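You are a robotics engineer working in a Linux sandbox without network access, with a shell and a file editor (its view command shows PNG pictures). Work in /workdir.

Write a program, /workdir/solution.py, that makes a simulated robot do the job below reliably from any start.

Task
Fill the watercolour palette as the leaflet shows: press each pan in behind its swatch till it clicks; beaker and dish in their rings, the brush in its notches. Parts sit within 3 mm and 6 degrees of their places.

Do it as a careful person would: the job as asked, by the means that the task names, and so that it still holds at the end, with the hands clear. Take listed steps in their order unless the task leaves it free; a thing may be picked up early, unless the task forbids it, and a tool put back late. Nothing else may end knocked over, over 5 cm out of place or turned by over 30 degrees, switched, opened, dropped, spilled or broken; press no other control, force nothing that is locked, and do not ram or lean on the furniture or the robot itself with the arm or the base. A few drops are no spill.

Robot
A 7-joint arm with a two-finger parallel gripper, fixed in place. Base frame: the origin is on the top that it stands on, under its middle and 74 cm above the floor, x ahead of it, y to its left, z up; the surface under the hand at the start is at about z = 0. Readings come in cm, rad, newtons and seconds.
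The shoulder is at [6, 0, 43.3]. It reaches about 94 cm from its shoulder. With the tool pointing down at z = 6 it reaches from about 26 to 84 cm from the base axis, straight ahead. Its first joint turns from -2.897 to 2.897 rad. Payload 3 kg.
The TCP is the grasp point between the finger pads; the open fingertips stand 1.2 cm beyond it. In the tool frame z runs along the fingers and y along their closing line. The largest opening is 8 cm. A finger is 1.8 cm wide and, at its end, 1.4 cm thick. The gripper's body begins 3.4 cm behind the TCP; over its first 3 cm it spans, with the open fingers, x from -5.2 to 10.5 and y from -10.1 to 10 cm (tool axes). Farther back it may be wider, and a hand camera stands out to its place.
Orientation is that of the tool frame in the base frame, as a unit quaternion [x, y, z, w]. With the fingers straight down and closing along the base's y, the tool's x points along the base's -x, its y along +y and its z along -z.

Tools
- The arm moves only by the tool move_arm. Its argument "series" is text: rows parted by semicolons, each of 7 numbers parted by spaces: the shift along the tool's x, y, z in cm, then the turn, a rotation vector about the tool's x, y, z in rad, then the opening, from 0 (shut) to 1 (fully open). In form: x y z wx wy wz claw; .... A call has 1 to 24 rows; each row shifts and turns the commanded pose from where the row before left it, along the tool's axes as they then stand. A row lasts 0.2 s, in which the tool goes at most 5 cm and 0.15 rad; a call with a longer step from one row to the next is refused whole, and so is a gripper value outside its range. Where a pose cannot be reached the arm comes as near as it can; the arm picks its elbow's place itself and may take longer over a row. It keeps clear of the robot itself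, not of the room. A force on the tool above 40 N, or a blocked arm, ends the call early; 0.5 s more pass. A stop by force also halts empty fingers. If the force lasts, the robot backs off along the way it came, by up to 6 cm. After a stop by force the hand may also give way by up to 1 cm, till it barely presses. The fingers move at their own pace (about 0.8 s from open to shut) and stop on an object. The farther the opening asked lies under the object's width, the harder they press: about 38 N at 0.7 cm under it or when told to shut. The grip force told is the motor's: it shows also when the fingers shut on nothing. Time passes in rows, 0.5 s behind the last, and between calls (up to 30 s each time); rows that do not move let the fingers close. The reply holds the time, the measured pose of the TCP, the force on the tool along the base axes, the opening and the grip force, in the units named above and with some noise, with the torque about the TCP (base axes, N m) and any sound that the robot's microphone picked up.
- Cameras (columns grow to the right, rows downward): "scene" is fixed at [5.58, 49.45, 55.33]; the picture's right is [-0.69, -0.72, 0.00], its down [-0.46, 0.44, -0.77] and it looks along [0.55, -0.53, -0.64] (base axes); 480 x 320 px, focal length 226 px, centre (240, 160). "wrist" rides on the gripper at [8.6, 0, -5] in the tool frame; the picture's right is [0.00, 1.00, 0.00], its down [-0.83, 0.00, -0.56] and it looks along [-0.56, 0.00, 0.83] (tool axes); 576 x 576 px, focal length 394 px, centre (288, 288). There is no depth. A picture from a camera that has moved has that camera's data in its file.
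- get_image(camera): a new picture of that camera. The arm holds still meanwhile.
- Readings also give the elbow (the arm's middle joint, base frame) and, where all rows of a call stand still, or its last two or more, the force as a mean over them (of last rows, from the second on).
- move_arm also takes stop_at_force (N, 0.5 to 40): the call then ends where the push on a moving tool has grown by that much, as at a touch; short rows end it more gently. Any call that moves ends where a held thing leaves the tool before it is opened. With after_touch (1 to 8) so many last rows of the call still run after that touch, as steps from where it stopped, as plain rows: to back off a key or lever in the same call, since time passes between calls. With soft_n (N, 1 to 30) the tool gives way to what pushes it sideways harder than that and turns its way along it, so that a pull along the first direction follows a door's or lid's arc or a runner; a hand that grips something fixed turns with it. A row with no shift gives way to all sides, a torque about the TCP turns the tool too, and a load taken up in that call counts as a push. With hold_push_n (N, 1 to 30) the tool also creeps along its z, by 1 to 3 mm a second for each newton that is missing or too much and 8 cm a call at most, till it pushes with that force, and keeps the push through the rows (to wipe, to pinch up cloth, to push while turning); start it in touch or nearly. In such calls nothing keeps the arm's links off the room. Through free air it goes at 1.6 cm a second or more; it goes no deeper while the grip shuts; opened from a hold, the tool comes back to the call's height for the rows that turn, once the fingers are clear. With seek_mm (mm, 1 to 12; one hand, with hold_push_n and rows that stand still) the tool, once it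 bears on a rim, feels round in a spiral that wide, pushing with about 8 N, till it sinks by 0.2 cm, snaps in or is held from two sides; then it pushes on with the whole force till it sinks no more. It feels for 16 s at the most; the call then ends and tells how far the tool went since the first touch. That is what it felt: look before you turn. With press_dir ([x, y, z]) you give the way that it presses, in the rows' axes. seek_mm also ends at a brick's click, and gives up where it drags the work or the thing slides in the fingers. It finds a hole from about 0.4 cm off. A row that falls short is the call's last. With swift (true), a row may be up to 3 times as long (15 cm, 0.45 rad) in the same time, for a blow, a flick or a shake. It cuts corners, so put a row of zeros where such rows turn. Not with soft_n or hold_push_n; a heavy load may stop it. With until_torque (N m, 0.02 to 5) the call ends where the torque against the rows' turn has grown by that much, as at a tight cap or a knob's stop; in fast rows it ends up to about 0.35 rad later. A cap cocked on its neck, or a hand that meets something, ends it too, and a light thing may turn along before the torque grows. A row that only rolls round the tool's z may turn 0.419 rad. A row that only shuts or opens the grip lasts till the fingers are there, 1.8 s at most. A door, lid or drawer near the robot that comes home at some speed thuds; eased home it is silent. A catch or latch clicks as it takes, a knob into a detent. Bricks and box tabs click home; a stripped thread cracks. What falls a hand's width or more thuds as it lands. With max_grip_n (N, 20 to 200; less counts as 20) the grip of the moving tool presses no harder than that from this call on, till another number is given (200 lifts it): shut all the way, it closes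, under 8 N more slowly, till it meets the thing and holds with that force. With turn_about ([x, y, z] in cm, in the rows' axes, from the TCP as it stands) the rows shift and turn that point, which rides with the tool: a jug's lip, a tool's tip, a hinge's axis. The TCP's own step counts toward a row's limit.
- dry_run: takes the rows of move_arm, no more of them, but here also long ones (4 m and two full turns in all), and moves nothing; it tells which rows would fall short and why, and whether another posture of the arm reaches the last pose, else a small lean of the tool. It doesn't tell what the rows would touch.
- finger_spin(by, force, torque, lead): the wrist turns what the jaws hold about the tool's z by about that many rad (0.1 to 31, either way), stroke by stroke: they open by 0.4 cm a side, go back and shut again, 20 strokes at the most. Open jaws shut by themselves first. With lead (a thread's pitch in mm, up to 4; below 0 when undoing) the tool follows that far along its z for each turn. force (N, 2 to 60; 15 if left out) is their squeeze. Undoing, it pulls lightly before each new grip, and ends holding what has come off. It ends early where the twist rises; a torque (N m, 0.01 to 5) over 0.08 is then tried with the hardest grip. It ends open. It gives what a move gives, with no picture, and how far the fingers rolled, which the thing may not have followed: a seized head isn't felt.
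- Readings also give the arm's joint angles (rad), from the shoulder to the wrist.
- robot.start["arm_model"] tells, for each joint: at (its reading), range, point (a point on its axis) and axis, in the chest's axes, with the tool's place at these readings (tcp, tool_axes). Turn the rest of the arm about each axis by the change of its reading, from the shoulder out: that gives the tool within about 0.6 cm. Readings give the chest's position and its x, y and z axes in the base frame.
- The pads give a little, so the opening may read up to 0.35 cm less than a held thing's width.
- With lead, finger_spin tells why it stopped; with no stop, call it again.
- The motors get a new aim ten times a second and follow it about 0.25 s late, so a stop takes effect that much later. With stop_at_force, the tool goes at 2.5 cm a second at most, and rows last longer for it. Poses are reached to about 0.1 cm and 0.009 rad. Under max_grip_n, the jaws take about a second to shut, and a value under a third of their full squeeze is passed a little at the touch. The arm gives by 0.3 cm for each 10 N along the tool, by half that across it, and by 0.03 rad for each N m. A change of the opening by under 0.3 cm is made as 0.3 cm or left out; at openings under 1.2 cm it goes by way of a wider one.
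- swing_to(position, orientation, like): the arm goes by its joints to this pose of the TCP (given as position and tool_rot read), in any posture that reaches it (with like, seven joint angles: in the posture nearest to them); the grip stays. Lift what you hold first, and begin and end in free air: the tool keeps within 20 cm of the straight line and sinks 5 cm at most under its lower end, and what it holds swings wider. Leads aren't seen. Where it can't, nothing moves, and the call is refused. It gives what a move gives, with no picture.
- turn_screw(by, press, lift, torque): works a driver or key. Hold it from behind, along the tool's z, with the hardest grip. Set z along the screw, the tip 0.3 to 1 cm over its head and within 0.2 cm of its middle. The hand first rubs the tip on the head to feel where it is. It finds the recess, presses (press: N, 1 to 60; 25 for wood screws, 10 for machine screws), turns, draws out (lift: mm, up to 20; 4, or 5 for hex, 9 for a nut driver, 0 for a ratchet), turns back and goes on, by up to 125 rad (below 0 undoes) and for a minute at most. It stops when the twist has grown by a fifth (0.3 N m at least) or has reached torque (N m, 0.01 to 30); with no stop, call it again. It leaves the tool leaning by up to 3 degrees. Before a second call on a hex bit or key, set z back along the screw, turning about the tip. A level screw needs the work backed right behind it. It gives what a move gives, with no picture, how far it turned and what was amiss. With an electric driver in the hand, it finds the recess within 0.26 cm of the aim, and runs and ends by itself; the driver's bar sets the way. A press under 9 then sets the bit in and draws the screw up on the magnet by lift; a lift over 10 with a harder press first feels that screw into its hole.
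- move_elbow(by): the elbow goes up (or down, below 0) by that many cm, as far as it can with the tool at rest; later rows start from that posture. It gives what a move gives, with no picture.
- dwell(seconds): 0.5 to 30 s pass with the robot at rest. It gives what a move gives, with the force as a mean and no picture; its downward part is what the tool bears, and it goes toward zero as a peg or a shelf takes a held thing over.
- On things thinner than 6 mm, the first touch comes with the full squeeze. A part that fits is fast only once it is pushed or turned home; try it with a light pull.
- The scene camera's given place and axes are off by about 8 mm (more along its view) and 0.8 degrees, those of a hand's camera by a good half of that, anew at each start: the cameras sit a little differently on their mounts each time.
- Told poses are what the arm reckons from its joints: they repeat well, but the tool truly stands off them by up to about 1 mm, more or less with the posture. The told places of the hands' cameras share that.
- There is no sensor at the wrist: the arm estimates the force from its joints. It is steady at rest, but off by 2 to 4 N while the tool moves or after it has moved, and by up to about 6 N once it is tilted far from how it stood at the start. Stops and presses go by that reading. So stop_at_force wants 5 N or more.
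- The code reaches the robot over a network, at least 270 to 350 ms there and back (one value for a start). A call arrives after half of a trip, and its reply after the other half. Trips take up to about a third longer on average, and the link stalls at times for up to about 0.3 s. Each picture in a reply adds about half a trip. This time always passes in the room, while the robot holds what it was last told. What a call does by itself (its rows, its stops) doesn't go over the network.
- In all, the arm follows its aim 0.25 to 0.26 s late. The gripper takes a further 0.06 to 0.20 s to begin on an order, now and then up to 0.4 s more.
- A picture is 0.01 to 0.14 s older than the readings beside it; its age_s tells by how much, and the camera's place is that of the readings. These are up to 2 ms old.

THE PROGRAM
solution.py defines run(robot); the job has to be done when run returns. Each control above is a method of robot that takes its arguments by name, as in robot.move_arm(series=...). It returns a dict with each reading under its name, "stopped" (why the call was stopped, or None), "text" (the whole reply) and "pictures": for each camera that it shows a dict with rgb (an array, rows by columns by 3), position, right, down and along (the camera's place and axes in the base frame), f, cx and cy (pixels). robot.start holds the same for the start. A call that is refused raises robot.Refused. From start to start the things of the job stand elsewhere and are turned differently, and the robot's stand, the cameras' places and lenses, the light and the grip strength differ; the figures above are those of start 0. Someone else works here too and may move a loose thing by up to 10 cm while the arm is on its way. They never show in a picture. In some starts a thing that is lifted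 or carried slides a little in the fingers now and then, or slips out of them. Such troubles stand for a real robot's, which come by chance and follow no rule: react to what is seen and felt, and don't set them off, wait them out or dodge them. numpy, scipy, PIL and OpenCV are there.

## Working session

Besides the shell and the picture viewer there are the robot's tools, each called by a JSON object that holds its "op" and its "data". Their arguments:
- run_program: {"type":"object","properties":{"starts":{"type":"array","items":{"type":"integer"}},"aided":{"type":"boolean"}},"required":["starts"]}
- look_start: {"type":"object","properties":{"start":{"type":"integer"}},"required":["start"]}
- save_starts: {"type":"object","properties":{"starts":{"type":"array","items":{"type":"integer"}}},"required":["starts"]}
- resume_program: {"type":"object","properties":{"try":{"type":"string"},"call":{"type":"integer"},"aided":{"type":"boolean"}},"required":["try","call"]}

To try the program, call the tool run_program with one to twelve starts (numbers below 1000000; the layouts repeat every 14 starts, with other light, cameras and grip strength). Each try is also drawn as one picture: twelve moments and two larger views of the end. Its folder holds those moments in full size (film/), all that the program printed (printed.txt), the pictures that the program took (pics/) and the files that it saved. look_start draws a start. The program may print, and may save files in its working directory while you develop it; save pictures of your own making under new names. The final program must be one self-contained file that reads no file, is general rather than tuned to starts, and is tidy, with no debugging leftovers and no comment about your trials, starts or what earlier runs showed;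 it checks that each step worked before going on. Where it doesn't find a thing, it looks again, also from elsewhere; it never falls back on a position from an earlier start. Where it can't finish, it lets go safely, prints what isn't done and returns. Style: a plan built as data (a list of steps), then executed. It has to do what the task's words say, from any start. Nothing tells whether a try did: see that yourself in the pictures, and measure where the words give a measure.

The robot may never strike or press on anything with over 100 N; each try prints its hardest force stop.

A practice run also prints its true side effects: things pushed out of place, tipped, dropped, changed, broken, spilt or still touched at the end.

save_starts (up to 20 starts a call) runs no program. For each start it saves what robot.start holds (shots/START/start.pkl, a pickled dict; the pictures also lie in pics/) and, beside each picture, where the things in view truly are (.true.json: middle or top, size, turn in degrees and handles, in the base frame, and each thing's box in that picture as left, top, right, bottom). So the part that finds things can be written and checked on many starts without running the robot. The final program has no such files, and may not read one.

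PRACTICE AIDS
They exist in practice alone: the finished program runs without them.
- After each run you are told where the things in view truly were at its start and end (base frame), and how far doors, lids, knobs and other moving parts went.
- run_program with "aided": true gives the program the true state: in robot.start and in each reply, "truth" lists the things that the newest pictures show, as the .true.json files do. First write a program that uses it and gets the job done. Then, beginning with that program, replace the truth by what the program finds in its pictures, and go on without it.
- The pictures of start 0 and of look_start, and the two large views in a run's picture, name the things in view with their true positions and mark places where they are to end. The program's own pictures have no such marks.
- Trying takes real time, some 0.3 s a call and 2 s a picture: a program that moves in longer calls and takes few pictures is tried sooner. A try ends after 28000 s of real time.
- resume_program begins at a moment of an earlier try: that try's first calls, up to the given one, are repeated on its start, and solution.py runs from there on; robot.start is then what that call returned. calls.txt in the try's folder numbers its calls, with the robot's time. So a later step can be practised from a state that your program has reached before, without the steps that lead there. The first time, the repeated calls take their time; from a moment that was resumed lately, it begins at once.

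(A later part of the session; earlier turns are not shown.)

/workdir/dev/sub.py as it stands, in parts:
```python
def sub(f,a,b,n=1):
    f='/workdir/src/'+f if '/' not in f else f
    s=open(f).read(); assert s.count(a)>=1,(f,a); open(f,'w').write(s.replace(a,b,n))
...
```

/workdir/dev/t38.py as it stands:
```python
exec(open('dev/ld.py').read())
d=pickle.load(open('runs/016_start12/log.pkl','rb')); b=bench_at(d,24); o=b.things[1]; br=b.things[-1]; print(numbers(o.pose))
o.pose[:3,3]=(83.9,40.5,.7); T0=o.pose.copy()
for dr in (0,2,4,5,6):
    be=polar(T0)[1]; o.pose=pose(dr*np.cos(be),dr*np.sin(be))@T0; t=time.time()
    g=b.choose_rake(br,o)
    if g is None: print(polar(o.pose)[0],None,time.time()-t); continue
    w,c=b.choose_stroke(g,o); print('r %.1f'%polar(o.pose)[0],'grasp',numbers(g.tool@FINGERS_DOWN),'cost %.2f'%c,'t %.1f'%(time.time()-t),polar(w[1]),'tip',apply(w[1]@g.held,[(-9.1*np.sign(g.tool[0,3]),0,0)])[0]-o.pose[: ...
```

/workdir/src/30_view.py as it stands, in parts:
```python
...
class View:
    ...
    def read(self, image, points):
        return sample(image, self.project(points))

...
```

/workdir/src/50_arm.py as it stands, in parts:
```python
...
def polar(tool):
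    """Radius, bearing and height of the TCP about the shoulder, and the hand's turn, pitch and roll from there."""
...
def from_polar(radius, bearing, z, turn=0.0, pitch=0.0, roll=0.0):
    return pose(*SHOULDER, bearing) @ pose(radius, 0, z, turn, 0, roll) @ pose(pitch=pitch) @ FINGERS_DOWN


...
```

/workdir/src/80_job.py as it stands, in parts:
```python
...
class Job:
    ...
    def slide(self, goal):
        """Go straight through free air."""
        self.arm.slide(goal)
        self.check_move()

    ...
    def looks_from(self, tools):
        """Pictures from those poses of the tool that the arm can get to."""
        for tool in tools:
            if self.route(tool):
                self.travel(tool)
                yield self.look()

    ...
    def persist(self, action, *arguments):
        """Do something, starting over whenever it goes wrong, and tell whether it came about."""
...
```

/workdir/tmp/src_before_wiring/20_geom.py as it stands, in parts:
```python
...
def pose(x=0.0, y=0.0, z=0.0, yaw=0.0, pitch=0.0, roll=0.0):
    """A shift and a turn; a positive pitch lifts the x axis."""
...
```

```bash
cd /workdir && cat src/60_plan.py
```

```text
# ---------------------------------------------------------------------------------------
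# Choosing grasps, places and routes
# ---------------------------------------------------------------------------------------

TABLE_SOLID = box((-200, 200), (-200, 200), (-10, 0))[None]
PICK_PLAY, RELEASE_PLAY = 1.2, 0.8
CARRY_LEVEL = 6.0
FAR = 81.0
# Stops on a route: the share of the way, the rise, and the share of the way back to mid-reach.
ROUTES = ([[]] + [[(0.5, rise, 0)] for rise in (0, 2.5, 5)]
          + [[(0.25, rise, 0), (0.75, rise, 0)] for rise in (0, 2.5, 5)]
          + [[(share, rise, inward) for share in (0, 0.33, 0.67, 1)]
             for rise in (2.5, 5, 10, 20, 32) for inward in (0, 0.3, 0.8)])


@dataclass(eq=False)
class Grasp:
    """The tool's pose in the thing's frame, and the thing's pose in the tool frame once it is held."""
    thing: Thing
    tool: np.ndarray
    held: np.ndarray
    width: float
    opening: float
    depth: float  # of the fingertips under the thing's top
    cost: float


def over(T, solid, along=(0, 0, 1)):
    """A pose moved in a direction until its solid is at the level of carrying, or by 2 cm at least."""
    boxes = T @ solid
    lowest = (boxes[:, 2, 3] - np.abs(boxes[:, 2, :3]).sum(1)).min()
    return pose(*np.multiply(along, max(2.0, CARRY_LEVEL - lowest) / along[2])) @ T


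def aimed(target, distance, turn, pitch, in_tool):
    """The pose of the tool that puts a point into the middle of the picture."""
    x, y, z = np.transpose(target)
    heading = polar(pose(x, y))[..., 1] + turn
    return pose(x, y, z, heading, pitch) @ FINGERS_DOWN @ pose(*-apply(in_tool, [(0, 0, distance)])[0])


def grasps(thing):
    """Ways to take a thing as it lies, the plainest first.

    A grasp that is twisted or rolled a little leaves a thing with flat sides square in the fingers.
    """
    shape, face = thing.shape, resting(thing.pose)[1]
    half = np.abs(FACES[face, :3, :3]) @ shape.half
    circular = shape.round and QUARTER_TURNS[face] != 1
    turn, twist, pitch, roll, height, shift = grid(
        np.radians(np.arange(0, 360, 15 if circular else 90)),
        (0, -0.22, 0.22) if shape is PAN else (0,),
        np.radians([0, -10, 10, -20, 20, -27, 27, -33, 33, -40, -47]),
        (0, -0.2, 0.2, -0.4, 0.4) if shape is BRUSH else (0, -0.12, 0.12),
        shape.heights,
        (0, -1, 1, -2, 2, 5.2, -7) if shape is BRUSH else (0, -0.5, 0.5) if circular else (0,)).T
    width = 2 * np.where(np.abs(np.sin(turn)) > 0.5, half[0], half[1])
    opening = width + PICK_PLAY + 2 * np.abs(twist)
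    tips = pose(shift + 0.7 * np.sin(pitch), 0, height - half[2] + 0.9 * np.abs(np.sin(pitch)), 0, pitch)
    tools, squares = (inv(FACES[face]) @ T @ tips @ FINGERS_DOWN @ pose(z=-FINGERTIP)
                      for T in (pose(yaw=turn + twist, roll=roll), pose(yaw=turn, roll=roll * (shape is BRUSH))))
    cost = (1.5 * np.abs(pitch) + 4 * np.abs(twist) + 10 * np.abs(roll)
            + 0.3 * (height != shape.heights[0]) + 2 * np.abs(shift) / half[0])
    order = np.argsort(cost, kind="stable")
    return [Grasp(thing, tools[i], inv(squares[i]), width[i], opening[i], 2 * half[2] - height[i], cost[i])
            for i in order[opening[order] < FULL_OPENING]]


class Bench:
    """What is known of the table, and which moves are free on it."""

    def __init__(self, chain, things):
        self.chain, self.things = chain, things
        self.board = self.first_board = self.leaflet = self.rest = None
        self.table_points = [np.zeros(2)]

    def supports(self):
        """Boxes that the fingertips may come very near to."""
        placed = ((self.board, BOARD_SOLID), (self.rest, REST_SOLID))
        return np.concatenate([TABLE_SOLID] + [T @ solid for T, solid in placed if T is not None])

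    def obstacles(self, *without):
        """All other boxes."""
        return np.concatenate([self.fixtures()] + [t.pose @ t.shape.solid for t in self.things
                                                   if t.pose is not None and t not in without])

    def fixtures(self):
        """The robot's stand, the leaflet and, since a wall may be there, all that lies behind it."""
        if self.leaflet is None:
            return STAND_SOLID
        back = (inv(self.first_board) @ self.leaflet)[1, 3] + 19.5
        wall = self.first_board @ box((-200, 200), (back, back + 100), (-10, 200))
        return np.concatenate([STAND_SOLID, self.leaflet @ LEAFLET_SOLID, [wall]])

    def screens(self, *without):
        """Boxes that may hide a thing, and that it can't lie in."""
        return np.concatenate([self.board @ BOARD_SOLID[:1], self.obstacles(*without)])

    def props(self):
        """Boxes that a fallen thing may lie or lean on."""
        return np.concatenate([self.supports()[1:], self.obstacles()])

    def table(self):
        """Points all over the part of the table that the arm can work on."""
        points = apply(self.first_board, grid(steps(48, 3), steps(24, 3) - 3, [-1]))
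        radius = polar(pose(*points.T))[:, 0]
        return points[(radius > 15) & (radius < 87)]

    def in_sight(self, eye, points):
        """Which of the points are on that part of the table and not hidden from the eye."""
        x, y, _ = apply(inv(self.first_board), points).T
        return (np.abs(x) < 55) & (np.abs(y + 2) < 32) & ~behind(eye, points, self.screens())

    def locate(self, views):
        """Find all things afresh, upright on the table or on the brush's rest."""
        for thing in self.things:
            thing.pose = None
        for shape in (BEAKER, BRUSH, DISH, PAN):
            things = [thing for thing in self.things if thing.shape is shape]
            found = sightings(views, things, [(0, shape.floors[0])], self.in_sight, self.screens())
            doubts = np.minimum([[sighting.doubt(thing) for sighting in found] for thing in things], 0.3)
            for i, j in zip(*linear_sum_assignment(doubts)):
                if doubts[i, j] < 0.3:
                    things[i].pose = found[j].pose
                    self.table_points.append(found[j].pose[:2, 3])
            if shape is BRUSH:
                self.rest = things[0].pose

    def loose(self, *without):
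        return [thing for thing in self.things if not thing.done and thing.pose is not None and thing not in without]

    def move_board(self, board):
        for thing in self.things:
            if thing.done:
                thing.pose = board @ inv(self.board) @ thing.pose
        self.board = board

    def ease(self, ways, hands, supports, obstacles):
        """The cost of taking each hand along its way (n, stops, 4, 4); infinite where it can't go."""
        cost, stops = np.full(len(ways), np.inf), ways.shape[1]
        hands = np.broadcast_to(hands, (len(ways),) + hands.shape[-3:])
        free = np.flatnonzero(clearance(ways[:, :1] @ hands, np.concatenate([supports, obstacles]), 0.2) > 0.1)
        if len(free):
            joints, reached = self.chain.solve(ways[free].reshape(-1, 4, 4))
            solid = self.chain.solid(joints, np.repeat(hands[free], stops, 0))
            near, room = (clearance(solid, boxes, 1.0).reshape(-1, stops).min(1) for boxes in (supports, obstacles))
            strain = np.maximum(0, 0.3 - np.minimum(joints - self.chain.low, self.chain.high - joints)).sum(1)
            good = reached.reshape(-1, stops).all(1) & (near > 0.02) & (room > 0.1)
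            cost[free[good]] = (2 * (1 - room) ** 2 + strain.reshape(-1, stops).max(1))[good]
        return cost

    def viewpoints(self, points, distance, in_tool, least=1, earlier=()):
        """A few poses of the tool that show the points from about that distance, unlike earlier views."""
        near = np.linalg.norm(points[:, None] - points, axis=2) < 0.3 * distance
        aims = np.unique(np.round(near @ points / near.sum(1, keepdims=True) / (0.2 * distance)), axis=0,
                         return_index=True)[1]
        aim, turn, pitch = grid(aims, (0, -0.9, 0.9, 2.4), (-0.45, -0.2, -0.75, 0.05, 0.3)).T
        middles = (near @ points / near.sum(1, keepdims=True))[aim.astype(int)]
        tools = aimed(middles, distance, turn, pitch, in_tool)
        cost = self.ease(tools[:, None], hand_solid(FULL_OPENING) @ np.diag([1.2, 1.2, 1.2, 1]),
                         pose(z=CARRY_LEVEL) @ TABLE_SOLID, self.obstacles())
        cost += 0.3 * np.abs(turn) + np.abs(pitch + 0.45)
        for view in earlier:
            cost += 4 * np.exp(-np.sum(((tools @ in_tool)[:, :3, 3] - view.eye) ** 2, 1) / (0.6 * distance) ** 2)
        tools, cost = tools[np.isfinite(cost)], cost[np.isfinite(cost)]
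        seen = np.zeros((len(tools), len(points)), bool)
        for row, camera in zip(seen, tools @ in_tool):
            x, y, z = apply(inv(camera), points).T
            row[:] = ((np.abs(x) < 0.6 * z) & (y > -0.6 * z) & (y < 0.25 * z) & (z < 1.3 * distance)
                      & ~behind(camera[:3, 3], points, self.fixtures()))
        chosen = []
        while seen.size and seen.sum(1).max() >= least:
            best = np.argmax(seen.sum(1) / (1 + 0.3 * cost))
            chosen.append(tools[best])
            seen &= ~seen[best]
        return sorted(chosen, key=lambda tool: polar(tool)[1])

    def free_spot(self, thing):
        """A place on the bare table, in easy reach, at which a thing can be taken from all sides."""
        outline = cv2.convexHull(np.array(self.table_points, np.float32))
        spots = from_polar(*grid(np.arange(38, 66, 3), steps(2.4, 0.06), [0]).T)[:, :3, 3]
        spots = spots[[cv2.pointPolygonTest(outline, (x, y), False) > 0 for x, y, _ in spots]]
        others = np.concatenate([self.supports()[1:], self.obstacles(thing)])
        room = clearance(pose(*spots.T)[:, None] @ box((0, 0.1), (0, 0.1), (0, 6)), others, 12.0)
        return spots[np.argmax(room - 0.05 * np.linalg.norm(spots - thing.pose[:3, 3], axis=1))]

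    def choose_place(self, grasp, final):
        """Where to put a held thing: its pose, whether that is its place, and the cost.

        Short of its place, the brush goes back on its rest and all else to a free spot, as upright as can be.
        """
        thing, tool = grasp.thing, inv(grasp.held)
        hand = hand_solid(grasp.width + RELEASE_PLAY)

        def best(poses, home, extra):
            ways = pose(z=[0, 1.5, 4.2]) @ (poses @ tool)[:, None]
            cost = extra + self.ease(ways, hand, self.supports(), self.obstacles(thing))
            cost += 0.05 * np.abs(polar(poses @ tool)[:, 3] - 0.5)
            return poses[np.argmin(cost)], home, cost.min()

        def choices():
            if final:
                yield best(self.board @ thing.place @ thing.shape.turns, True, 0.0)
            elif thing.shape is BRUSH and self.rest is not None:
                yield best(self.rest[None], False, 0.0)
            spot = self.free_spot(thing)
            face, lean, turn = grid(range(len(FACES)), (0, -0.2, 0.2), (0, np.pi / 2)).T
            faces = FACES[face.astype(int)]
            lying = pose(pitch=lean) @ pose(yaw=-numbers(faces @ tool @ FINGERS_DOWN)[:, 3]) @ faces
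            height = np.abs(lying[:, 2, :3]) @ thing.shape.half
            yield best(pose(spot[0], spot[1], height, polar(pose(*spot))[1] + turn) @ lying, False,
                       1.2 + 3 * QUARTER_TURNS[face.astype(int)] + 3 * np.abs(lean))

        for choice in choices():
            if np.isfinite(choice[2]):
                break
        return choice

    def choose_stroke(self, grasp, thing):
        """The tool's way on which the held brush reaches over a thing and rakes it in, and the cost."""
        radius, bearing = polar(thing.pose)[:2]
        slope, veer, beyond, goal = grid((0.55, 0.45, 0.35), steps(0.75, 0.25), (3, 2, 1), (79, 82)).T
        lines = pose(*thing.pose[:2, 3], 0, bearing + veer)
        extent, _, half_height = (np.abs((inv(lines) @ thing.pose)[:, :3, :3]) @ thing.shape.half).T
        start, pull = extent + beyond, np.maximum(2, radius - goal) / np.cos(veer)
        low = np.maximum(0.45, 2 * half_height + 0.3 - beyond * np.tan(slope))
        along = np.c_[start, start, start - pull, start - pull]
        heights = low[:, None] + (CARRY_LEVEL, 0, 0, CARRY_LEVEL)
        end = pose(-BRUSH.half[0], yaw=np.pi * (grasp.tool[0, 3] > 0))
        ways = lines[:, None] @ pose(along, 0, heights, 0, -slope[:, None]) @ end @ inv(grasp.held)
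        supports, obstacles = self.supports(), self.obstacles(thing, grasp.thing)
        track = (lines[:, None] @ pose(np.outer(-pull, (0.3, 0.65, 1))) @ (inv(lines) @ thing.pose)[:, None])
        solids = (track[:, :, None] @ thing.shape.solid).reshape(len(ways), -1, 4, 4)
        room = clearance(solids, np.concatenate([supports[1:], obstacles]), 2.5)
        cost = self.ease(ways, hand_solid(grasp.width), supports, obstacles) + np.where(room > 0.3, 2.5 - room, np.inf)
        cost += np.abs(veer) + (3 - beyond) + 3 * (0.55 - slope) + 0.2 * (goal - 79)
        return ways[np.argmin(cost)], cost.min()

    def best_grasp(self, options, use, shunned, without):
        """The grasp that costs least, with the cost of its use counted in; None if there is none."""
        thing, best, least = options[0].thing, None, np.inf
        options = [g for g in options if not any(np.allclose(g.tool, s.tool) for s in shunned)]
        supports = np.concatenate([self.supports(), thing.pose @ thing.shape.solid])
        obstacles = self.obstacles(thing, *without)
        for batch in (options[i:i + 48] for i in range(0, len(options), 48)):
            if batch[0].cost >= least:
                break
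            ways = thing.pose @ np.array([g.tool for g in batch])[:, None] @ pose(z=[0, -1.5, -3.5, -CARRY_LEVEL])
            costs = self.ease(ways, hand_solid([g.opening for g in batch]), supports, obstacles)
            costs += [g.cost for g in batch]
            for i in np.argsort(costs)[:6]:
                if costs[i] < least:
                    total = costs[i] + use(batch[i])[-1]
                    if total < least:
                        best, least = batch[i], total
        return best

    def choose_grasp(self, thing, final, shunned=(), without=()):
        """A grasp by which to put a thing into its place if final, else aside."""
        return self.best_grasp(grasps(thing), partial(self.choose_place, final=final), shunned, without)

    def choose_rake(self, brush, thing, shunned=(), without=()):
        """A grasp of one end of the brush, with the fingers pointing toward the other, by which to rake a thing."""
        options = [g for g in grasps(brush) if g.tool[0, 3] * g.tool[0, 2] < -2]
        return self.best_grasp(options, partial(self.choose_stroke, thing=thing), shunned, without)

    def routes(self, start, joints, goal, hand, *without):
        """Free routes for the hand, each a list of tool poses with their joint angles."""
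        ends = polar(np.array([start, goal]))
        obstacles = np.concatenate([pose(z=CARRY_LEVEL - 2) @ TABLE_SOLID, self.obstacles(*without)])
        share, rise, inward = np.array([stop for route in ROUTES for stop in route]).T
        stops = ends[0] + np.outer(share, ends[1] - ends[0])
        stops[:, 0] += inward * (45 - stops[:, 0])
        stops[:, 2] = np.maximum(stops[:, 2], ends[:, 2].min() + rise)
        stops[:, 4:] *= 1 - inward[:, None]
        poses = np.concatenate([from_polar(*stops.T), [goal]])
        angles, reached = self.chain.solve(poses)
        tight = []
        for route, end in zip(ROUTES, np.cumsum([len(route) for route in ROUTES])):
            chosen = [*range(end - len(route), end), -1]
            if not reached[chosen].all():
                continue
            path = np.concatenate([np.linspace(a, b, 3 + int(np.abs(b - a).max() / 0.03))
                                   for a, b in itertools.pairwise([joints, *angles[chosen]])])
            solid = self.chain.solid(path, hand)
            room = clearance(solid, obstacles, 1.5)
            gone = np.r_[0, np.cumsum(np.linalg.norm(np.diff(solid[:, -1, :3, 3], axis=0), axis=1))]
            wanted = np.minimum(1.5, np.minimum(room[0] + 0.2 * gone, room[-1] + 0.2 * (gone[-1] - gone)))
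            if (room > wanted - 0.15).all():
                yield list(zip(poses[chosen], angles[chosen]))
            elif room.min() > min(0.1, room[0] - 0.05):
                tight.append((np.sum(np.maximum(0, wanted - room)), chosen))
        for _, chosen in sorted(tight):
            yield list(zip(poses[chosen], angles[chosen]))
```

```bash
cd /workdir && cat src/80_job.py
```

```text
# ---------------------------------------------------------------------------------------
# The job
# ---------------------------------------------------------------------------------------

# The steps in the leaflet's order: the thing, its shape, its colour and its place in the board frame.
PLAN = ([(f"{name} pan", PAN, colour, pose(x, y, 0.7)) for (name, colour), (x, y, _) in zip(PAINTS.items(), BAYS)]
        + [("beaker", BEAKER, (18, 24, 60), pose(9.8, 5.8, 2.6)),
           ("dish", DISH, (195, 180, 160), pose(9.8, -1.8, 1.0)),
           ("brush", BRUSH, (120, 12, 8), pose(-0.4, -7.8, 1.35))])
TRIES = 10
TOLERANCE = 0.2
# Views in search of the board: how far the hand draws back and rises, and its turn.
SEEKING_VIEWS = [(back, rise, turn) for back, rise in ((0, 0), (8, 14)) for turn in (0, 1.0, 2.0, 3.0, -1.9, -1.0)]
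# Views of the swatches for calibration: the turn from their bearing, the pitch and the distance.
CALIBRATION_VIEWS = ((0, -0.3, 38), (-1.2, -0.3, 23), (0, -0.1, 20), (1.5, -0.3, 23))
# A thing is gone where it matches less than GONE, and is surely there where it matches more than THERE.
GONE, THERE = 0.22, 0.3


class Job:
    def __init__(self, robot):
        self.robot, self.arm = robot, Arm(robot)
        self.things = [Thing(*step) for step in PLAN]
        self.bench = Bench(self.arm.chain, self.things)
        self.rig = Rig(inv(self.arm.tool) @ told_camera(robot.start["pictures"]["wrist"]))
        self.grasp = None
        self.missing = {}

    # Moving and looking

    def look(self):
        picture = self.robot.get_image(camera="wrist")["pictures"]["wrist"]
        return View(picture, self.rig, self.arm.width, STAND_SOLID[:0 if self.grasp else 1])

    def route(self, goal):
        arm, grasp = self.arm, self.grasp
        hand, carried = hand_solid(arm.width), ()
        if grasp:
            hand, carried = np.concatenate([hand, grasp.held @ grasp.thing.shape.solid]), (grasp.thing,)
        return next(self.bench.routes(arm.tool, arm.joints, goal, hand, *carried), None)

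    def travel(self, goal):
        """Go through free air to a pose of the tool."""
        route = self.route(goal)
        if route is None:
            raise Trouble("there is no free route")
        for tool, joints in route:
            self.arm.swing(tool, joints)
            self.check_move()

    def slide(self, goal):
        """Go straight through free air."""
        self.arm.slide(goal)
        self.check_move()

    def check_move(self):
        self.check_hold()
        if self.arm.stopped:
            raise Trouble(f"the arm was stopped ({self.arm.stopped})")

    def check_hold(self):
        grasp = self.grasp
        if grasp and self.arm.width < grasp.width - 0.6:
            self.grasp = None
            self.lose(grasp.thing, self.arm.tool @ grasp.held)
            raise Trouble(f"the {grasp.thing.name} is not in the fingers")

    def looks_from(self, tools):
        """Pictures from those poses of the tool that the arm can get to."""
        for tool in tools:
            if self.route(tool):
                self.travel(tool)
                yield self.look()

    def views(self, points, distance, least=1, earlier=()):
        """Pictures that show the points."""
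        return list(self.looks_from(self.bench.viewpoints(points, distance, self.rig.in_tool, least, earlier)))

    def views_around(self, point, distance):
        """Pictures of one point from three sides."""
        views = []
        for farther in (0, 2, 5):
            views += self.views(point[None], distance + farther, earlier=views)
        return views

    # Finding things

    def seek_board(self):
        """Rise and turn the hand about till the board is seen, and return its rough pose."""
        arm = self.arm
        arm.slide(pose(z=max(0, 40 - arm.tool[2, 3])) @ arm.tool, pace=4)
        radius, bearing, height = polar(arm.tool)[:3]
        for view in self.looks_from(from_polar(radius - back, bearing, height + rise, turn)
                                    for back, rise, turn in SEEKING_VIEWS):
            board, value = spot_board(view)
            if value > 0.85:
                return board
        raise Impasse("the board is not to be seen")

    def calibrate_camera(self):
        """Look at the swatches from several sides, which gives the rig and the board's exact pose."""
        bench, rig = self.bench, self.rig
        middle = apply(bench.board, SWATCHES).mean(0)
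        for extra in (0, 0.25, -0.25):
            views, tools = [], []
            for view in self.looks_from(aimed(middle, distance, turn + extra, pitch, rig.in_tool)
                                        for turn, pitch, distance in CALIBRATION_VIEWS):
                views.append(view)
                tools.append(self.arm.tool)
            if len(views) >= 3:
                rig.register(np.array(tools), np.array([view.told for view in views]))
                bench.board, error = calibrate(rig, views)
                if error < 0.8:
                    return views
        raise Impasse("the camera could not be calibrated")

    def survey(self):
        """Find the board and the leaflet, then the loose things, from high up and again from close by."""
        bench = self.bench
        bench.board = bench.first_board = self.seek_board()
        bench.leaflet = bench.board @ pose(0, 12, -BOARD_TOP, roll=LEAFLET_LEAN)
        board_views = self.calibrate_camera()
        views = self.views(bench.table(), 48, least=3)
        leaflet, value = spot_leaflet(board_views + views, bench.board)
        if value > 0.5:
            bench.leaflet = leaflet
        bench.locate(views)
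        if len(bench.loose()) < len(self.things):
            views += self.views(bench.table(), 42, earlier=views)
            bench.locate(views)
        if not bench.loose():
            raise Impasse("the loose things are not to be seen")
        bench.locate(views + self.views(np.array([thing.pose[:3, 3] for thing in bench.loose()]), 28))
        return True

    def find_board_again(self):
        bench, views = self.bench, []
        for distance in (36, 42, 48):
            views += self.views(bench.board[None, :3, 3], distance, earlier=views)
            board, value = max(map(spot_board, views), key=lambda spotted: spotted[1], default=(None, 0))
            boards = [follow_board(view, board, bench.obstacles()) for view in views if value > 0.85]
            for board in boards:
                if board is not None:
                    return bench.move_board(board)
        raise Impasse("the board is not to be seen")

    def lose(self, thing, last_pose):
        thing.pose, thing.done, self.missing[thing] = None, False, last_pose[:3, 3] * (1, 1, 0)

    def review(self, views, things, correct=True):
        """Give up as missing the things that the views don't show where they were, and correct the others."""
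        for thing in things:
            sighting = appraise(views, thing.shape, thing.pose, self.bench.screens(thing), 0.6)
            if sighting and sighting.score < GONE:
                self.lose(thing, thing.pose)
            elif sighting and sighting.score > THERE and correct:
                thing.pose = sighting.pose

    def search(self, thing):
        """Look for a thing near where it went missing and all over the table, then again from other sides."""
        bench, earlier = self.bench, []
        nearby = self.missing.pop(thing, bench.board[:3, 3]) + grid(steps(10, 2.5), steps(10, 2.5), [0])
        lies = [(face, floor) for face in thing.shape.faces for floor in thing.shape.floors + (BOARD_TOP,)]
        for points, distances in ((nearby, (34, 30)), (bench.table(), (48,)), (nearby, (26, 26)), (bench.table(), (40,))):
            known = len(earlier)
            for distance in distances:
                earlier += self.views(points, distance, 3, earlier)
            self.review(earlier[known:], bench.loose())
            for lead in sightings(earlier[known:], [thing], lies, bench.in_sight, bench.screens())[:3]:
                if lead.doubt(thing) < 0.5 and thing.pose is None:
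                    self.study(thing, lead.pose[:3, 3])
            if thing.pose is not None:
                return

    def study(self, thing, point):
        """Look closely at what may be a missing thing, and take up the pose of whichever it is."""
        views, screens = self.views_around(point, 21 + max(thing.shape.half)), self.bench.screens()
        T = tumbled(views, thing, point, screens, self.bench.props())
        if T is None:
            return
        sighting = appraise(views, thing.shape, T, screens)
        found = min((other for other in self.things if other.shape is thing.shape and not other.done),
                    key=lambda other: sighting.doubt(other) + 0.01 * (other is not thing) + 0.15 * (other.pose is not None))
        if sighting.doubt(found) < -0.3:
            found.pose = T
            self.missing.pop(found, None)
            if found.shape is BRUSH and abs(T[2, 3] - REST_FLOOR - BRUSH.half[2]) < 0.25:
                self.bench.rest = T

    # Taking and putting

    def approach(self, thing, choose):
        """Bring the open fingers close over a thing, watching it and its neighbours, and return the grasp."""
        arm, bench, shunned, sought = self.arm, self.bench, [], [thing]
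        for _ in range(TRIES):
            if thing.pose is None:
                self.search(thing)
            if thing.pose is None:
                raise Impasse(f"the {thing.name} is nowhere to be seen")
            for other in list(self.missing):
                sought.append(other)
                if other.pose is None:
                    self.search(other)
            if thing.pose is None:
                continue
            grasp = choose(shunned)
            if grasp is None:
                self.make_way(thing, choose)
                continue
            planned = thing.pose @ grasp.tool
            hover = over(planned, hand_solid(grasp.opening)[len(PALM_SOLID):], -planned[:3, 2])
            arm.grip(grasp.opening)
            self.travel(hover)
            views = [self.look()]
            self.review(views, [thing])
            self.review(views, bench.loose(*sought), correct=False)
            if self.missing or np.abs(thing.pose @ grasp.tool - planned).max() > 0.6:
                continue
            planned = thing.pose @ grasp.tool
            self.slide(planned @ pose(z=-grasp.depth - 1.0))
            self.review([self.look()], [thing])
            if not self.missing and np.abs(thing.pose @ grasp.tool - planned).max() < 0.4:
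                if arm.reaches(thing.pose @ grasp.tool):
                    return grasp
                shunned.append(grasp)
            self.slide(hover)
        raise Impasse(f"no grasp of the {thing.name} came about")

    def take(self, thing, choose):
        """Lift a thing by a grasp that choose gives."""
        arm, grasp = self.arm, self.approach(thing, choose)
        pick = thing.pose @ grasp.tool
        self.slide(pick @ pose(z=-grasp.depth - 0.3))
        if not arm.slide(pick, pace=0.4, stop_at_force=12):
            self.lose(thing, thing.pose)
            raise Trouble(f"the fingers met something at the {thing.name}")
        arm.grip(0)
        if abs(arm.width - grasp.width) > 0.6:
            arm.grip(grasp.opening)
            self.lose(thing, thing.pose)
            raise Trouble(f"the fingers did not shut on the {thing.name} as they should")
        self.grasp, thing.done = grasp, False
        self.slide(over(pick, grasp.held @ thing.shape.solid, -pick[:3, 2]))

    def make_way(self, thing, choose):
        """Set aside the neighbour that keeps the hand from a thing, or rake the thing in if it is too far."""
        bench = self.bench
        for other in sorted(bench.loose(thing), key=lambda t: np.linalg.norm((t.pose - thing.pose)[:3, 3]))[:4]:
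            if choose(without=[other]) and bench.choose_grasp(other, False):
                self.take(other, partial(bench.choose_grasp, other, False))
                return self.put(False)
        if thing.shape is BRUSH or polar(thing.pose)[0] < FAR:
            raise Impasse(f"there is no way to take the {thing.name}")
        self.rake(thing)

    def rake(self, thing):
        """Draw a thing nearer with the end of the brush, and put the brush back."""
        bench, brush, lying = self.bench, next(t for t in self.things if t.shape is BRUSH), replace(thing)
        self.take(brush, partial(bench.choose_rake, brush, lying))
        self.travel(bench.choose_stroke(self.grasp, lying)[0][0])
        self.measure_hold(self.look())
        way, cost = bench.choose_stroke(self.grasp, lying)
        if np.isfinite(cost):
            self.travel(way[0])
            self.lose(thing, pose(*(way[2] - way[1])[:3, 3]) @ lying.pose)
            for tool in way[1:]:
                self.arm.slide(tool, pace=0.5, stop_at_force=10)
                self.check_hold()
        self.put(False)

    def measure_hold(self, view):
        """See whether the held thing has slid down, along or round in the fingers."""
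        grasp = self.grasp
        guess, about = view.tool @ grasp.held, pose(*view.tool[:3, 3], numbers(view.tool @ FINGERS_DOWN)[3])
        T, score = fit([view], grasp.thing.shape, guess, (0.3, 0.4, 0.6, 0, 0.16, 0), about, 0.15)
        x, _, z, _, pitch, _ = numbers(inv(about) @ T @ inv(guess) @ about)
        if score > GONE:
            slide = pose(x * (abs(x) > 0.2), 0, z * (z < -0.15), 0, pitch * (abs(pitch) > 0.08))
            grasp.held = inv(view.tool) @ about @ slide @ inv(about) @ guess

    def carry(self, final):
        """Bring the held thing over its place if that is final and within reach, else over a free spot."""
        bench, grasp, thing = self.bench, self.grasp, self.grasp.thing
        place, _, _ = bench.choose_place(grasp, final)
        for _ in range(4):
            self.travel(over(place, thing.shape.solid) @ inv(grasp.held))
            view = self.look()
            self.measure_hold(view)
            screens = np.concatenate([bench.obstacles(thing), view.tool @ grasp.held @ thing.shape.solid])
            board = follow_board(view, bench.board, screens) if final else bench.board
            if board is None:
                self.find_board_again()
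            else:
                bench.move_board(board)
            planned, (place, home, cost) = place, bench.choose_place(grasp, final)
            if board is not None and np.isfinite(cost) and np.abs(place - planned).max() < 0.6:
                return place, home
        raise Trouble(f"there is no way to put the {thing.name} down")

    def put(self, final):
        grasp, thing = self.grasp, self.grasp.thing
        place, home = self.carry(final)
        tool = place @ inv(grasp.held)
        across = unit(np.cross(tool[:3, 1], (0, 0, 1)))
        shifts = (0,) if thing.shape is BRUSH else (0, 0.25, -0.25)
        if not any(self.lower(pose(*shift * across) @ tool) or not home for shift in shifts):
            raise Trouble(f"the {thing.name} does not go into its place")
        if home and thing.shape is PAN:
            self.press_in()
        else:
            self.release()
        self.grasp, thing.pose = None, place
        self.slide(pose(z=7) @ self.arm.aim)
        if home:
            self.check_place(thing, [self.look()] if thing.shape is PAN else self.views_around(place[:3, 3], 24))
        elif place[2, 2] < 0.99:
            self.lose(thing, place)

    def lower(self, tool):
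        """Lower the held thing till it touches, and tell whether the tool got down to about that pose."""
        self.slide(pose(z=1.6) @ tool)
        self.arm.slide(pose(z=-0.4) @ tool, pace=0.25, stop_at_force=7)
        self.check_hold()
        return self.arm.tool[2, 3] < tool[2, 3] + 0.35

    def release(self, push=0.0):
        self.arm.slide(pose(z=-push) @ self.arm.tool)
        self.arm.grip(self.grasp.width + RELEASE_PLAY)

    def press_in(self):
        """Press the held pan till it clicks and let go; with a higher grip if it doesn't, or pops out again."""
        arm = self.arm
        arm.clicks = 0
        for _ in range(3):
            start = arm.tool
            for depth in (0.5, 0.8, 1.0, 1.2, 1.5):
                if arm.clicks < 1 and arm.push < 28:
                    arm.slide(pose(z=-depth) @ start, pace=0.2)
            self.release(0.15)
            if arm.clicks > 0:
                return
            arm.slide(pose(z=0.15) @ arm.tool)
            arm.grip(0)
            self.check_hold()
        raise Trouble(f"the {self.grasp.thing.name} did not click in")

    def check_place(self, thing, views):
        """Count a thing as done unless the views show it gone from its place, or off it by the swatches."""
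        bench, screens = self.bench, self.bench.screens(thing)
        views = showing(views, thing.shape, thing.pose, screens)
        for view in views:
            board = follow_board(view, bench.board, bench.obstacles())
            if board is not None:
                view.camera = bench.board @ inv(board) @ view.camera
        spread = np.add(level_spread(thing.shape, thing.pose, 0.6), (0, 0, 0.4 * (len(views) > 1), 0, 0, 0))
        T, score = fit(views, thing.shape, thing.pose, spread) if views else (thing.pose, THERE)
        self.report(thing, (inv(thing.pose) @ T)[:3, 3], score, len(views))
        thing.done = np.linalg.norm((T - thing.pose)[:3, 3]) < TOLERANCE
        if score < GONE:
            self.lose(thing, thing.pose)
        elif not thing.done:
            thing.pose = T

    def report(self, *a):
        pass

    # Carrying out the plan

    def recover(self):
        """Get the hand into free air and empty."""
        arm, grasp = self.arm, self.grasp
        if grasp:
            self.slide(over(arm.tool, grasp.held @ grasp.thing.shape.solid))
            self.put(False)
        elif arm.tool[2, 3] < 2 * CARRY_LEVEL:
            arm.slide(over(arm.tool, hand_solid(arm.width)[len(PALM_SOLID):], -arm.tool[:3, 2]))

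    def persist(self, action, *arguments):
        """Do something, starting over whenever it goes wrong, and tell whether it came about."""
        for attempt in range(TRIES):
            try:
                if attempt or self.grasp:
                    self.recover()
                if action(*arguments):
                    return True
            except Trouble as trouble:
                print(f"Trouble: {trouble}.")
                if isinstance(trouble, Impasse):
                    break
        return False

    def step(self, thing):
        """Take a thing and put it into its place, or nearer to it by a turn."""
        self.take(thing, partial(self.bench.choose_grasp, thing, True))
        self.put(True)
        return thing.done

    def inspect(self):
        """Look over the board and reopen the steps whose things are no longer in their places."""
        self.find_board_again()
        placed = [thing for thing in self.things if thing.done]
        views = self.views(np.array([thing.place[:3, 3] for thing in self.things]) @ self.bench.board[:3, :3].T
                           + self.bench.board[:3, 3], 30)
        self.review(views, placed, correct=False)
        return True

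    def withdraw(self):
        """Set down what may still be in the fingers, right where it is, and raise the hand."""
        arm = self.arm
        if self.grasp:
            arm.slide(pose(z=-arm.tool[2, 3]) @ arm.tool, pace=0.5, stop_at_force=7)
            self.release()
        arm.slide(pose(z=max(0, 18 - arm.tool[2, 3])) @ arm.tool)


def run(robot):
    job = Job(robot)
    if job.persist(job.survey):
        for _ in range(3):
            for thing in job.things:
                if not thing.done:
                    job.persist(job.step, thing)
            job.persist(job.inspect)
            if all(thing.done for thing in job.things):
                break
    job.withdraw()
    left = [thing.name for thing in job.things if not thing.done]
    print(f"Not done: {', '.join(left)}." if left else "The palette is filled.")
```

```bash
cd /workdir && cat dev/tail_log.py dev/tail_resume.py dev/tail_drop.py dev/ld.py dev/sub.py; ls runs; nproc
```

```text
# ---- dev tail: logging ----
import pickle, sys, time, traceback
NAMES={**{f'{c} pan':f'{c} paint pan' for c in PAINTS},'beaker':'water beaker','dish':'porcelain dish','brush':'mop brush'}
class Spy:
    def __init__(s,robot):
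        s._r=robot; s.start=robot.start; s.Refused=robot.Refused; s.last=robot.start; s.log=[]; s.T={}; s.calls=[]; s.fresh={}; s.job=None; s.n=0
        s.note(robot.start)
    def note(s,r):
        s.fresh={t['name']:t for t in r.get('truth') or []}; s.T.update(s.fresh)
    def __getattr__(s,name):
        f=getattr(s._r,name)
        def g(**k):
            who=[]; fr=sys._getframe(1)
            while fr and fr.f_code.co_name!='run': who.append(fr.f_code.co_name); fr=fr.f_back
            s.n+=1
            try: r=f(**k)
            except s.Refused as x:
                s.calls.append(f'{s.n} {name} {"<".join(who[:3])} REFUSED {x}'); raise
            if name=='get_image':
                s.note(r); p=dict(r['pictures'][k['camera']]); p['jpg']=cv2.imencode('.png',p.pop('rgb'))[1]; j=s.job
                s.log.append(dict(name=[w for w in who[1:] if w not in('views','views_around','looks_from')][0],who=who,n=s.n,pic=p,reading={k:v for k,v in s.last.items() if k not in('pictures','truth')},truth=r.get('truth'),
                    mount=j.rig.mount,board=j.bench.board,leaflet=j.bench.leaflet,poses={t.name:t.pose for t in j.things},done=[t.name for t in j.things if t.done],
                    grasp=j.grasp and (j.grasp.thing.name,j.grasp.held.copy(),j.grasp.width),current=getattr(j,'current',None)))
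                s.calls.append(f'{s.n} picture {len(s.log)-1} {s.log[-1]["name"]}')
            elif name=='dry_run': s.calls.append(f'{s.n} dry {r["text"][:150]}')
            else:
                s.last=r
                x=[l for l in r['text'].split('\n') if not l.startswith(('t:','position','tool_rot','wrist_force','torque','grip_','joint','elbow','chest','stops so','mean force'))]
                s.calls.append(f"{s.n} {r['t']:.0f}s {name[:5]} {'<'.join(who[:3])} p={r['position']} F={r['wrist_force']} w={r['grip_width']} g={r['grip_force']} q3={r['joint angles'][2]:.2f} {' | '.join(x)}")
            return r
        return g
_print=print; _spy=[None]
def print(*a):
    _print(*a)
    if _spy[0]: _spy[0].calls.append('## '+' '.join(map(str,a)))
_init=Job.__init__; _step=Job.step; _run=run
def init(s,robot): _init(s,robot); robot.job=s
def step(s,t): s.current=t.name; s.robot.calls.append(f'cpu {time.process_time():.0f}'); s.robot.calls.append('== '+t.name); return _step(s,t)
def report(s,t,o,sc,n):
    r=s.robot.T.get(NAMES[t.name]); b=s.robot.T.get('palette board')
    s.robot.calls.append(f'## in_place {t.name} {np.round(o,2).tolist()} {sc:.2f} n={n} truth {r and b and (apply(inv(pose(*b["centre"][:2],1.8,np.radians(b["yaw"]))@t.place),[r["centre"]])[0].round(2),r["tilt"])}')
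Job.report=report
Job.__init__=init; Job.step=step
def run(robot):
    spy=_spy[0]=Spy(robot); t0=time.time()
    try: _run(spy)
    except Exception: _print(traceback.format_exc()[-420:])
    finally:
        pickle.dump(dict(log=spy.log,T=spy.T,start=dict(robot.start)),open('log.pkl','wb')); open('trace.txt','w').write('\n'.join(spy.calls)+'\n')
        _print('real %.0f s, cpu %.0f s'%(time.time()-t0,time.process_time()))


# ---- dev tail: resume ----
_run2=run
def run(robot):
    old=pickle.load(open('/workdir/runs/016_start12/log.pkl','rb'))['start']
    _print(sorted(robot.start))
    r=robot.dwell(seconds=0.5); p=robot.get_image(camera='wrist')
    class R:
        start={**old,**r,'pictures':p['pictures'],'arm_model':old['arm_model']}
        def __getattr__(s,n): return getattr(robot,n)
    _run2(R())
def _run(robot):
    job=Job(robot); job.persist(job.survey)
    for t in job.things[1:2]+job.things[-1:]: print(t.name,job.persist(job.step,t))


# ---- dev tail: drop things on purpose and search for them ----
def _run(robot):
    job=Job(robot); job.survey(); arm,b=job.arm,job.bench
    rng=np.random.default_rng(int(robot.start['position'][0]*100))
    for t in job.things[:4]: job.step(t)
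    for t in [job.things[i] for i in (12,13,4,5,6,7,8,9,10,11,14)]:
        job.current=t.name; robot.calls.append('== drop '+t.name)
        try:
            job.take(t,False); g=job.grasp
            for _ in range(20):
                onboard=rng.random()<.4
                p=apply(b.board,[(rng.uniform(-11,11),rng.uniform(-7,5),0)])[0] if onboard else b.free_spot(t)+np.r_[rng.normal(0,2,2),0]
                r,bearing=polar(pose(*p))[:2]; tilt=rng.choice([0,.3,.6,.9])
                tool=from_polar(r,bearing,0,rng.uniform(-.5,1.5),-tilt*rng.random(),tilt*rng.uniform(-.7,.7))
                goal=pose(z=rng.uniform(0,2))@over(tool,np.concatenate([hand_solid(8),g.held@t.shape.solid]))
                if job.route(goal): break
            job.travel(goal); arm.grip(8); job.grasp=None; job.lose(t,arm.tool@g.held); robot.dwell(seconds=2)
            job.search(t)
            r=robot.T[NAMES[t.name]]; T=t.pose
            print(t.name,'board' if onboard else '',r['centre'][2],r['tilt'],'->','NONE' if T is None else ((T[:3,3]-r['centre']).round(1).tolist(),round(np.degrees(np.arccos(np.clip(T[2,2],-1,1)))),int(resting(T)[1])))
        except (Trouble,Lost) as x:
            print(t.name,x); job.recover()
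import sys,glob,time; sys.path.insert(0,'/workdir/dev')
from u import *
import u
for f in sorted(glob.glob('/workdir/src/[0-9]*.py')): exec(compile(open(f).read(),f,'exec'))
np.set_printoptions(suppress=True,precision=3,linewidth=170)
def toolof(r): return frame(Rotation.from_quat(r['tool_rot']).as_matrix(),r['position'])
def rig_of(d):
    rig=Rig(None); L=d['log']; rig.register(np.array([toolof(e['reading']) for e in L]),np.array([told_camera(e['pic']) for e in L])); return rig
def views(d,rig=None,names=None):
    out=[]; rig=rig or rig_of(d)
    for i,e in enumerate(d['log']):
        if e['pic']['rgb'].shape[0]!=576 or (names and e['name'] not in names): continue
        v=View(e['pic'],rig,e['reading']['grip_width'],STAND_SOLID[:0 if e.get('grasp') else 1]); v.name=e['name']; v.e=e; v.i=i; out.append(v)
    return out
def dots(v,im,P,c=(0,255,0),s=1):
    for q in v.project(np.reshape(P,(-1,3))):
        if abs(q).max()<3000: cv2.circle(im,tuple(np.round(((q+.5)*s-.5)*16).astype(int)),12,c,-1,cv2.LINE_AA,4)
def calibrated(run,names=None):
    d=LOG(run); rig=rig_of(d); B,e=calibrate(rig,views(d,rig,('cal','find_board','calibrate_camera'))[-4:])
    return d,views(d,rig,names),rig,B,e
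def tpose(t): return pose(*t['centre'],np.radians(t['yaw']))
RUNS=['010_start0','011_start11','012_start1','012_start2','012_start4','012_start5','012_start6','012_start7']
NAMES={**{f'{c} pan':f'{c} paint pan' for c in PAINTS},'beaker':'water beaker','dish':'porcelain dish','brush':'mop brush'}
def truth(v,name): return next((t for t in v.e['truth'] or [] if t['name']==NAMES.get(name,name)),None)
def crop(v,c,half,size,im=None):
    u=v.project(np.array([c],float))[0]; r=half/v.pixel_size(np.array(c,float)); s=size/(2*r)
    M=np.array([[s,0,size/2-s*u[0]],[0,s,size/2-s*u[1]]])
    return cv2.warpAffine((v.rgb if im is None else im).astype('u1'),M,(size,size),flags=cv2.INTER_CUBIC),M
def mark(im,M,uv,c=(0,255,0),r=14):
    for q in np.reshape(uv,(-1,2))@M[:,:2].T+M[:,2]:
        if abs(q).max()<3000: cv2.circle(im,tuple(np.round(q*16).astype(int)),r,c,-1,cv2.LINE_AA,4)
def label(im,t): cv2.putText(im,t,(2,11),0,.4,(0,0,0),3); cv2.putText(im,t,(2,11),0,.4,(255,255,255),1)
def shapeof(n): return PAN if 'pan' in n else {'beaker':BEAKER,'dish':DISH,'brush':BRUSH}[n]
def wirepx(v,shape,T):
    p,d,l,r,c=shape.wires; e=apply(inv(T),[v.eye])[0]; l,r=(((e-p)*n).sum(1)>0 for n in(l,r))
    return v.project(apply(T,p[(l^r)|l&c]))
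def shown(v,shape,T,half,size,text='',c=(0,255,0)):
    im,M=crop(v,T[:3,3],half,size); mark(im,M,wirepx(v,shape,T),c); label(im,text); return im
def bench_at(d,i):
    e=d['log'][i]; b=Bench(Chain(d['start']),[Thing(*p) for p in PLAN]); b.board,b.leaflet=e['board'],e['leaflet']; b.first_board=b.board
    for t in b.things: t.pose=e['poses'][t.name]; t.done=t.name in e['done']
    first=next(x for x in d['log'] if x['current']); b.rest=first['poses']['brush']; b.table_points+=[p[:2,3] for p in first['poses'].values() if p is not None]
    return b
def sub(f,a,b,n=1):
    f='/workdir/src/'+f if '/' not in f else f
    s=open(f).read(); assert s.count(a)>=1,(f,a); open(f,'w').write(s.replace(a,b,n))
def between(f,a,b,new):
    f='/workdir/src/'+f; s=open(f).read(); i=s.index(a); j=s.index(b,i); open(f,'w').write(s[:i]+new+s[j:])
002_start1
003_start0
004_start0
004_start2
005_start0
006_start14
006_start15
006_start16
006_start17
006_start18
006_start19
006_start20
007_start13
008_start0
009_start0
010_start0
011_start1
011_start11
011_start2
011_start4
011_start5
011_start6
012_start1
012_start2
012_start4
012_start5
012_start6
012_start7
013_start3
013_start8
014_start10
014_start9
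015_start10
016_start10
016_start12
016_start13
016_start9
017_start12
2
```

```bash
cd /workdir && cat > tmp/e.py <<'EOF'
exec(open('dev/sub.py').read())
sub('60_plan.py',"    tips = pose(shift + 0.7 * np.sin(pitch), 0,","    along = np.where(np.cos(turn) < 0, -shift, shift) + 0.7 * np.sin(pitch)\n    tips = pose(along, 0,")
sub('80_job.py',"""        radius, bearing, height = polar(arm.tool)[:3]
        for view in self.looks_from(from_polar(radius - back, bearing, height + rise, turn)
""","""        radius, bearing, height = polar(arm.tool)[:3]
        for view in self.looks_from(from_polar(radius - back, bearing, height + rise, turn)
""")
sub('/workdir/dev/tail_resume.py',"job=Job(robot); job.persist(job.survey)","job=Job(robot); a=job.arm; a.slide(from_polar(50,polar(a.tool)[1],30)); job.persist(job.survey)")
EOF
python tmp/e.py; sed -n 55,70p runs/016_start12/calls.txt; dev/build.sh log resume; python dev/t38.py 2>&1 | tail -20
```

```text
55 103.9 s swing_to
56 104.2 s get_image
57 108.8 s swing_to
58 109.1 s get_image
59 118.2 s swing_to
60 118.5 s get_image
61 119.9 s swing_to
62 120.2 s get_image
63 121.5 s swing_to
64 121.9 s get_image
65 134.6 s move_arm
66 137.2 s swing_to
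67 139.8 s swing_to
68 140.2 s get_image
69 141.7 s move_arm
70 142.1 s get_image
1670 solution.py
[83.747 40.526  1.16   1.025  0.     0.   ]
r 87.8 grasp [ 5.436 -0.     1.096  3.142  0.471  0.   ] cost 0.60 t 0.6 [79.248  0.479  6.618  0.     0.121 -0.   ] tip [4.195 2.181 0.605] (False, np.float64(1.126795187609499))
r 89.8 grasp [ 5.483  0.     1.113  0.    -0.576  0.   ] cost 0.60 t 0.9 [81.209  0.479  6.651  3.142 -0.226  0.   ] tip [4.195 2.181 0.605] (False, np.float64(1.9333015099481872))
r 91.8 grasp [ 5.534 -0.221  1.091  0.165 -0.682  0.259] cost 0.62 t 1.0 [83.154  0.482  6.648  3.208 -0.342  0.188] tip [4.195 2.181 0.605] (False, np.float64(0.3899754387126698))
r 92.8 grasp [ 5.534 -0.221  1.091  0.165 -0.682  0.259] cost 0.74 t 1.0 [84.154  0.482  6.648  3.208 -0.342  0.188] tip [4.195 2.181 0.605] (False, np.float64(0.3899754387126698))
r 93.8 grasp [ 5.534 -0.221  1.091  0.165 -0.682  0.259] cost 1.71 t 1.0 [84.154  0.482  7.013  3.208 -0.342  0.188] tip [3.308 1.72  0.97 ] (False, np.float64(0.3899754387126698))
```

{"op": "resume_program", "data": {"try": "016_start12", "call": 63, "aided": true}}

```text
start 12: the program ran to its end; ended at 410 s after 129 calls; force stops 0; side effects: none; picture: runs/018_start12/film.png
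truly, at the start (base frame, cm): water beaker middle [62.0, -8.1, 2.6], turned -23.0 degrees; porcelain dish middle [51.5, -9.7, 1.0], turned -72.0 degrees; mop brush middle [84.4, 29.3, 1.9], turned -144.0 degrees; orange paint pan middle [80.3, 35.0, 0.7], turned -114.0 degrees; teal paint pan middle [73.3, 31.4, 0.7], turned -172.0 degrees; green paint pan middle [49.7, 1.2, 0.7], turned -125.0 degrees; grey paint pan middle [46.3, -1.6, 0.7], turned -132.0 degrees; palette board middle [60.1, 17.7, 1.8], turned -135.0 degrees; leaflet middle [84.7, 7.1, 13.3], turned -130.0 degrees; spare brush rest middle [84.8, 29.7, 1.2], turned -144.0 degrees
truly, at the end (base frame, cm): mop brush middle [55.0, 23.5, 3.2], turned -135.0 degrees; yellow paint pan middle [72.0, 21.7, 2.5], turned -135.0 degrees; orange paint pan middle [69.9, 19.6, 2.5], turned -135.0 degrees; red paint pan middle [34.8, 13.1, 0.7], turned 63.0 degrees; pink paint pan middle [64.6, 41.4, 0.7], turned -175.0 degrees; purple paint pan middle [31.9, 19.1, 0.7], turned -174.0 degrees; blue paint pan middle [58.0, 36.6, 0.7], turned 76.0 degrees; teal paint pan middle [73.3, 31.4, 0.7], turned -172.0 degrees; green paint pan middle [49.7, 1.2, 0.7], turned -125.0 degrees; black paint pan middle [38.2, 4.5, 0.7], turned -134.0 degrees; palette board middle [60.1, 17.7, 1.8], turned -135.0 degrees; leaflet middle [84.7, 7.1, 13.3], turned -130.0 degrees
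['arm_model', 'chest axes', 'chest position', 'elbow', 'grip_force', 'grip_width', 'joint angles', 'pictures', 'position', 'stopped', 't', 'text', 'tool_rot', 'torque', 'truth', 'wrist_force']
orange pan True
brush True
real 320 s, cpu 85 s
```

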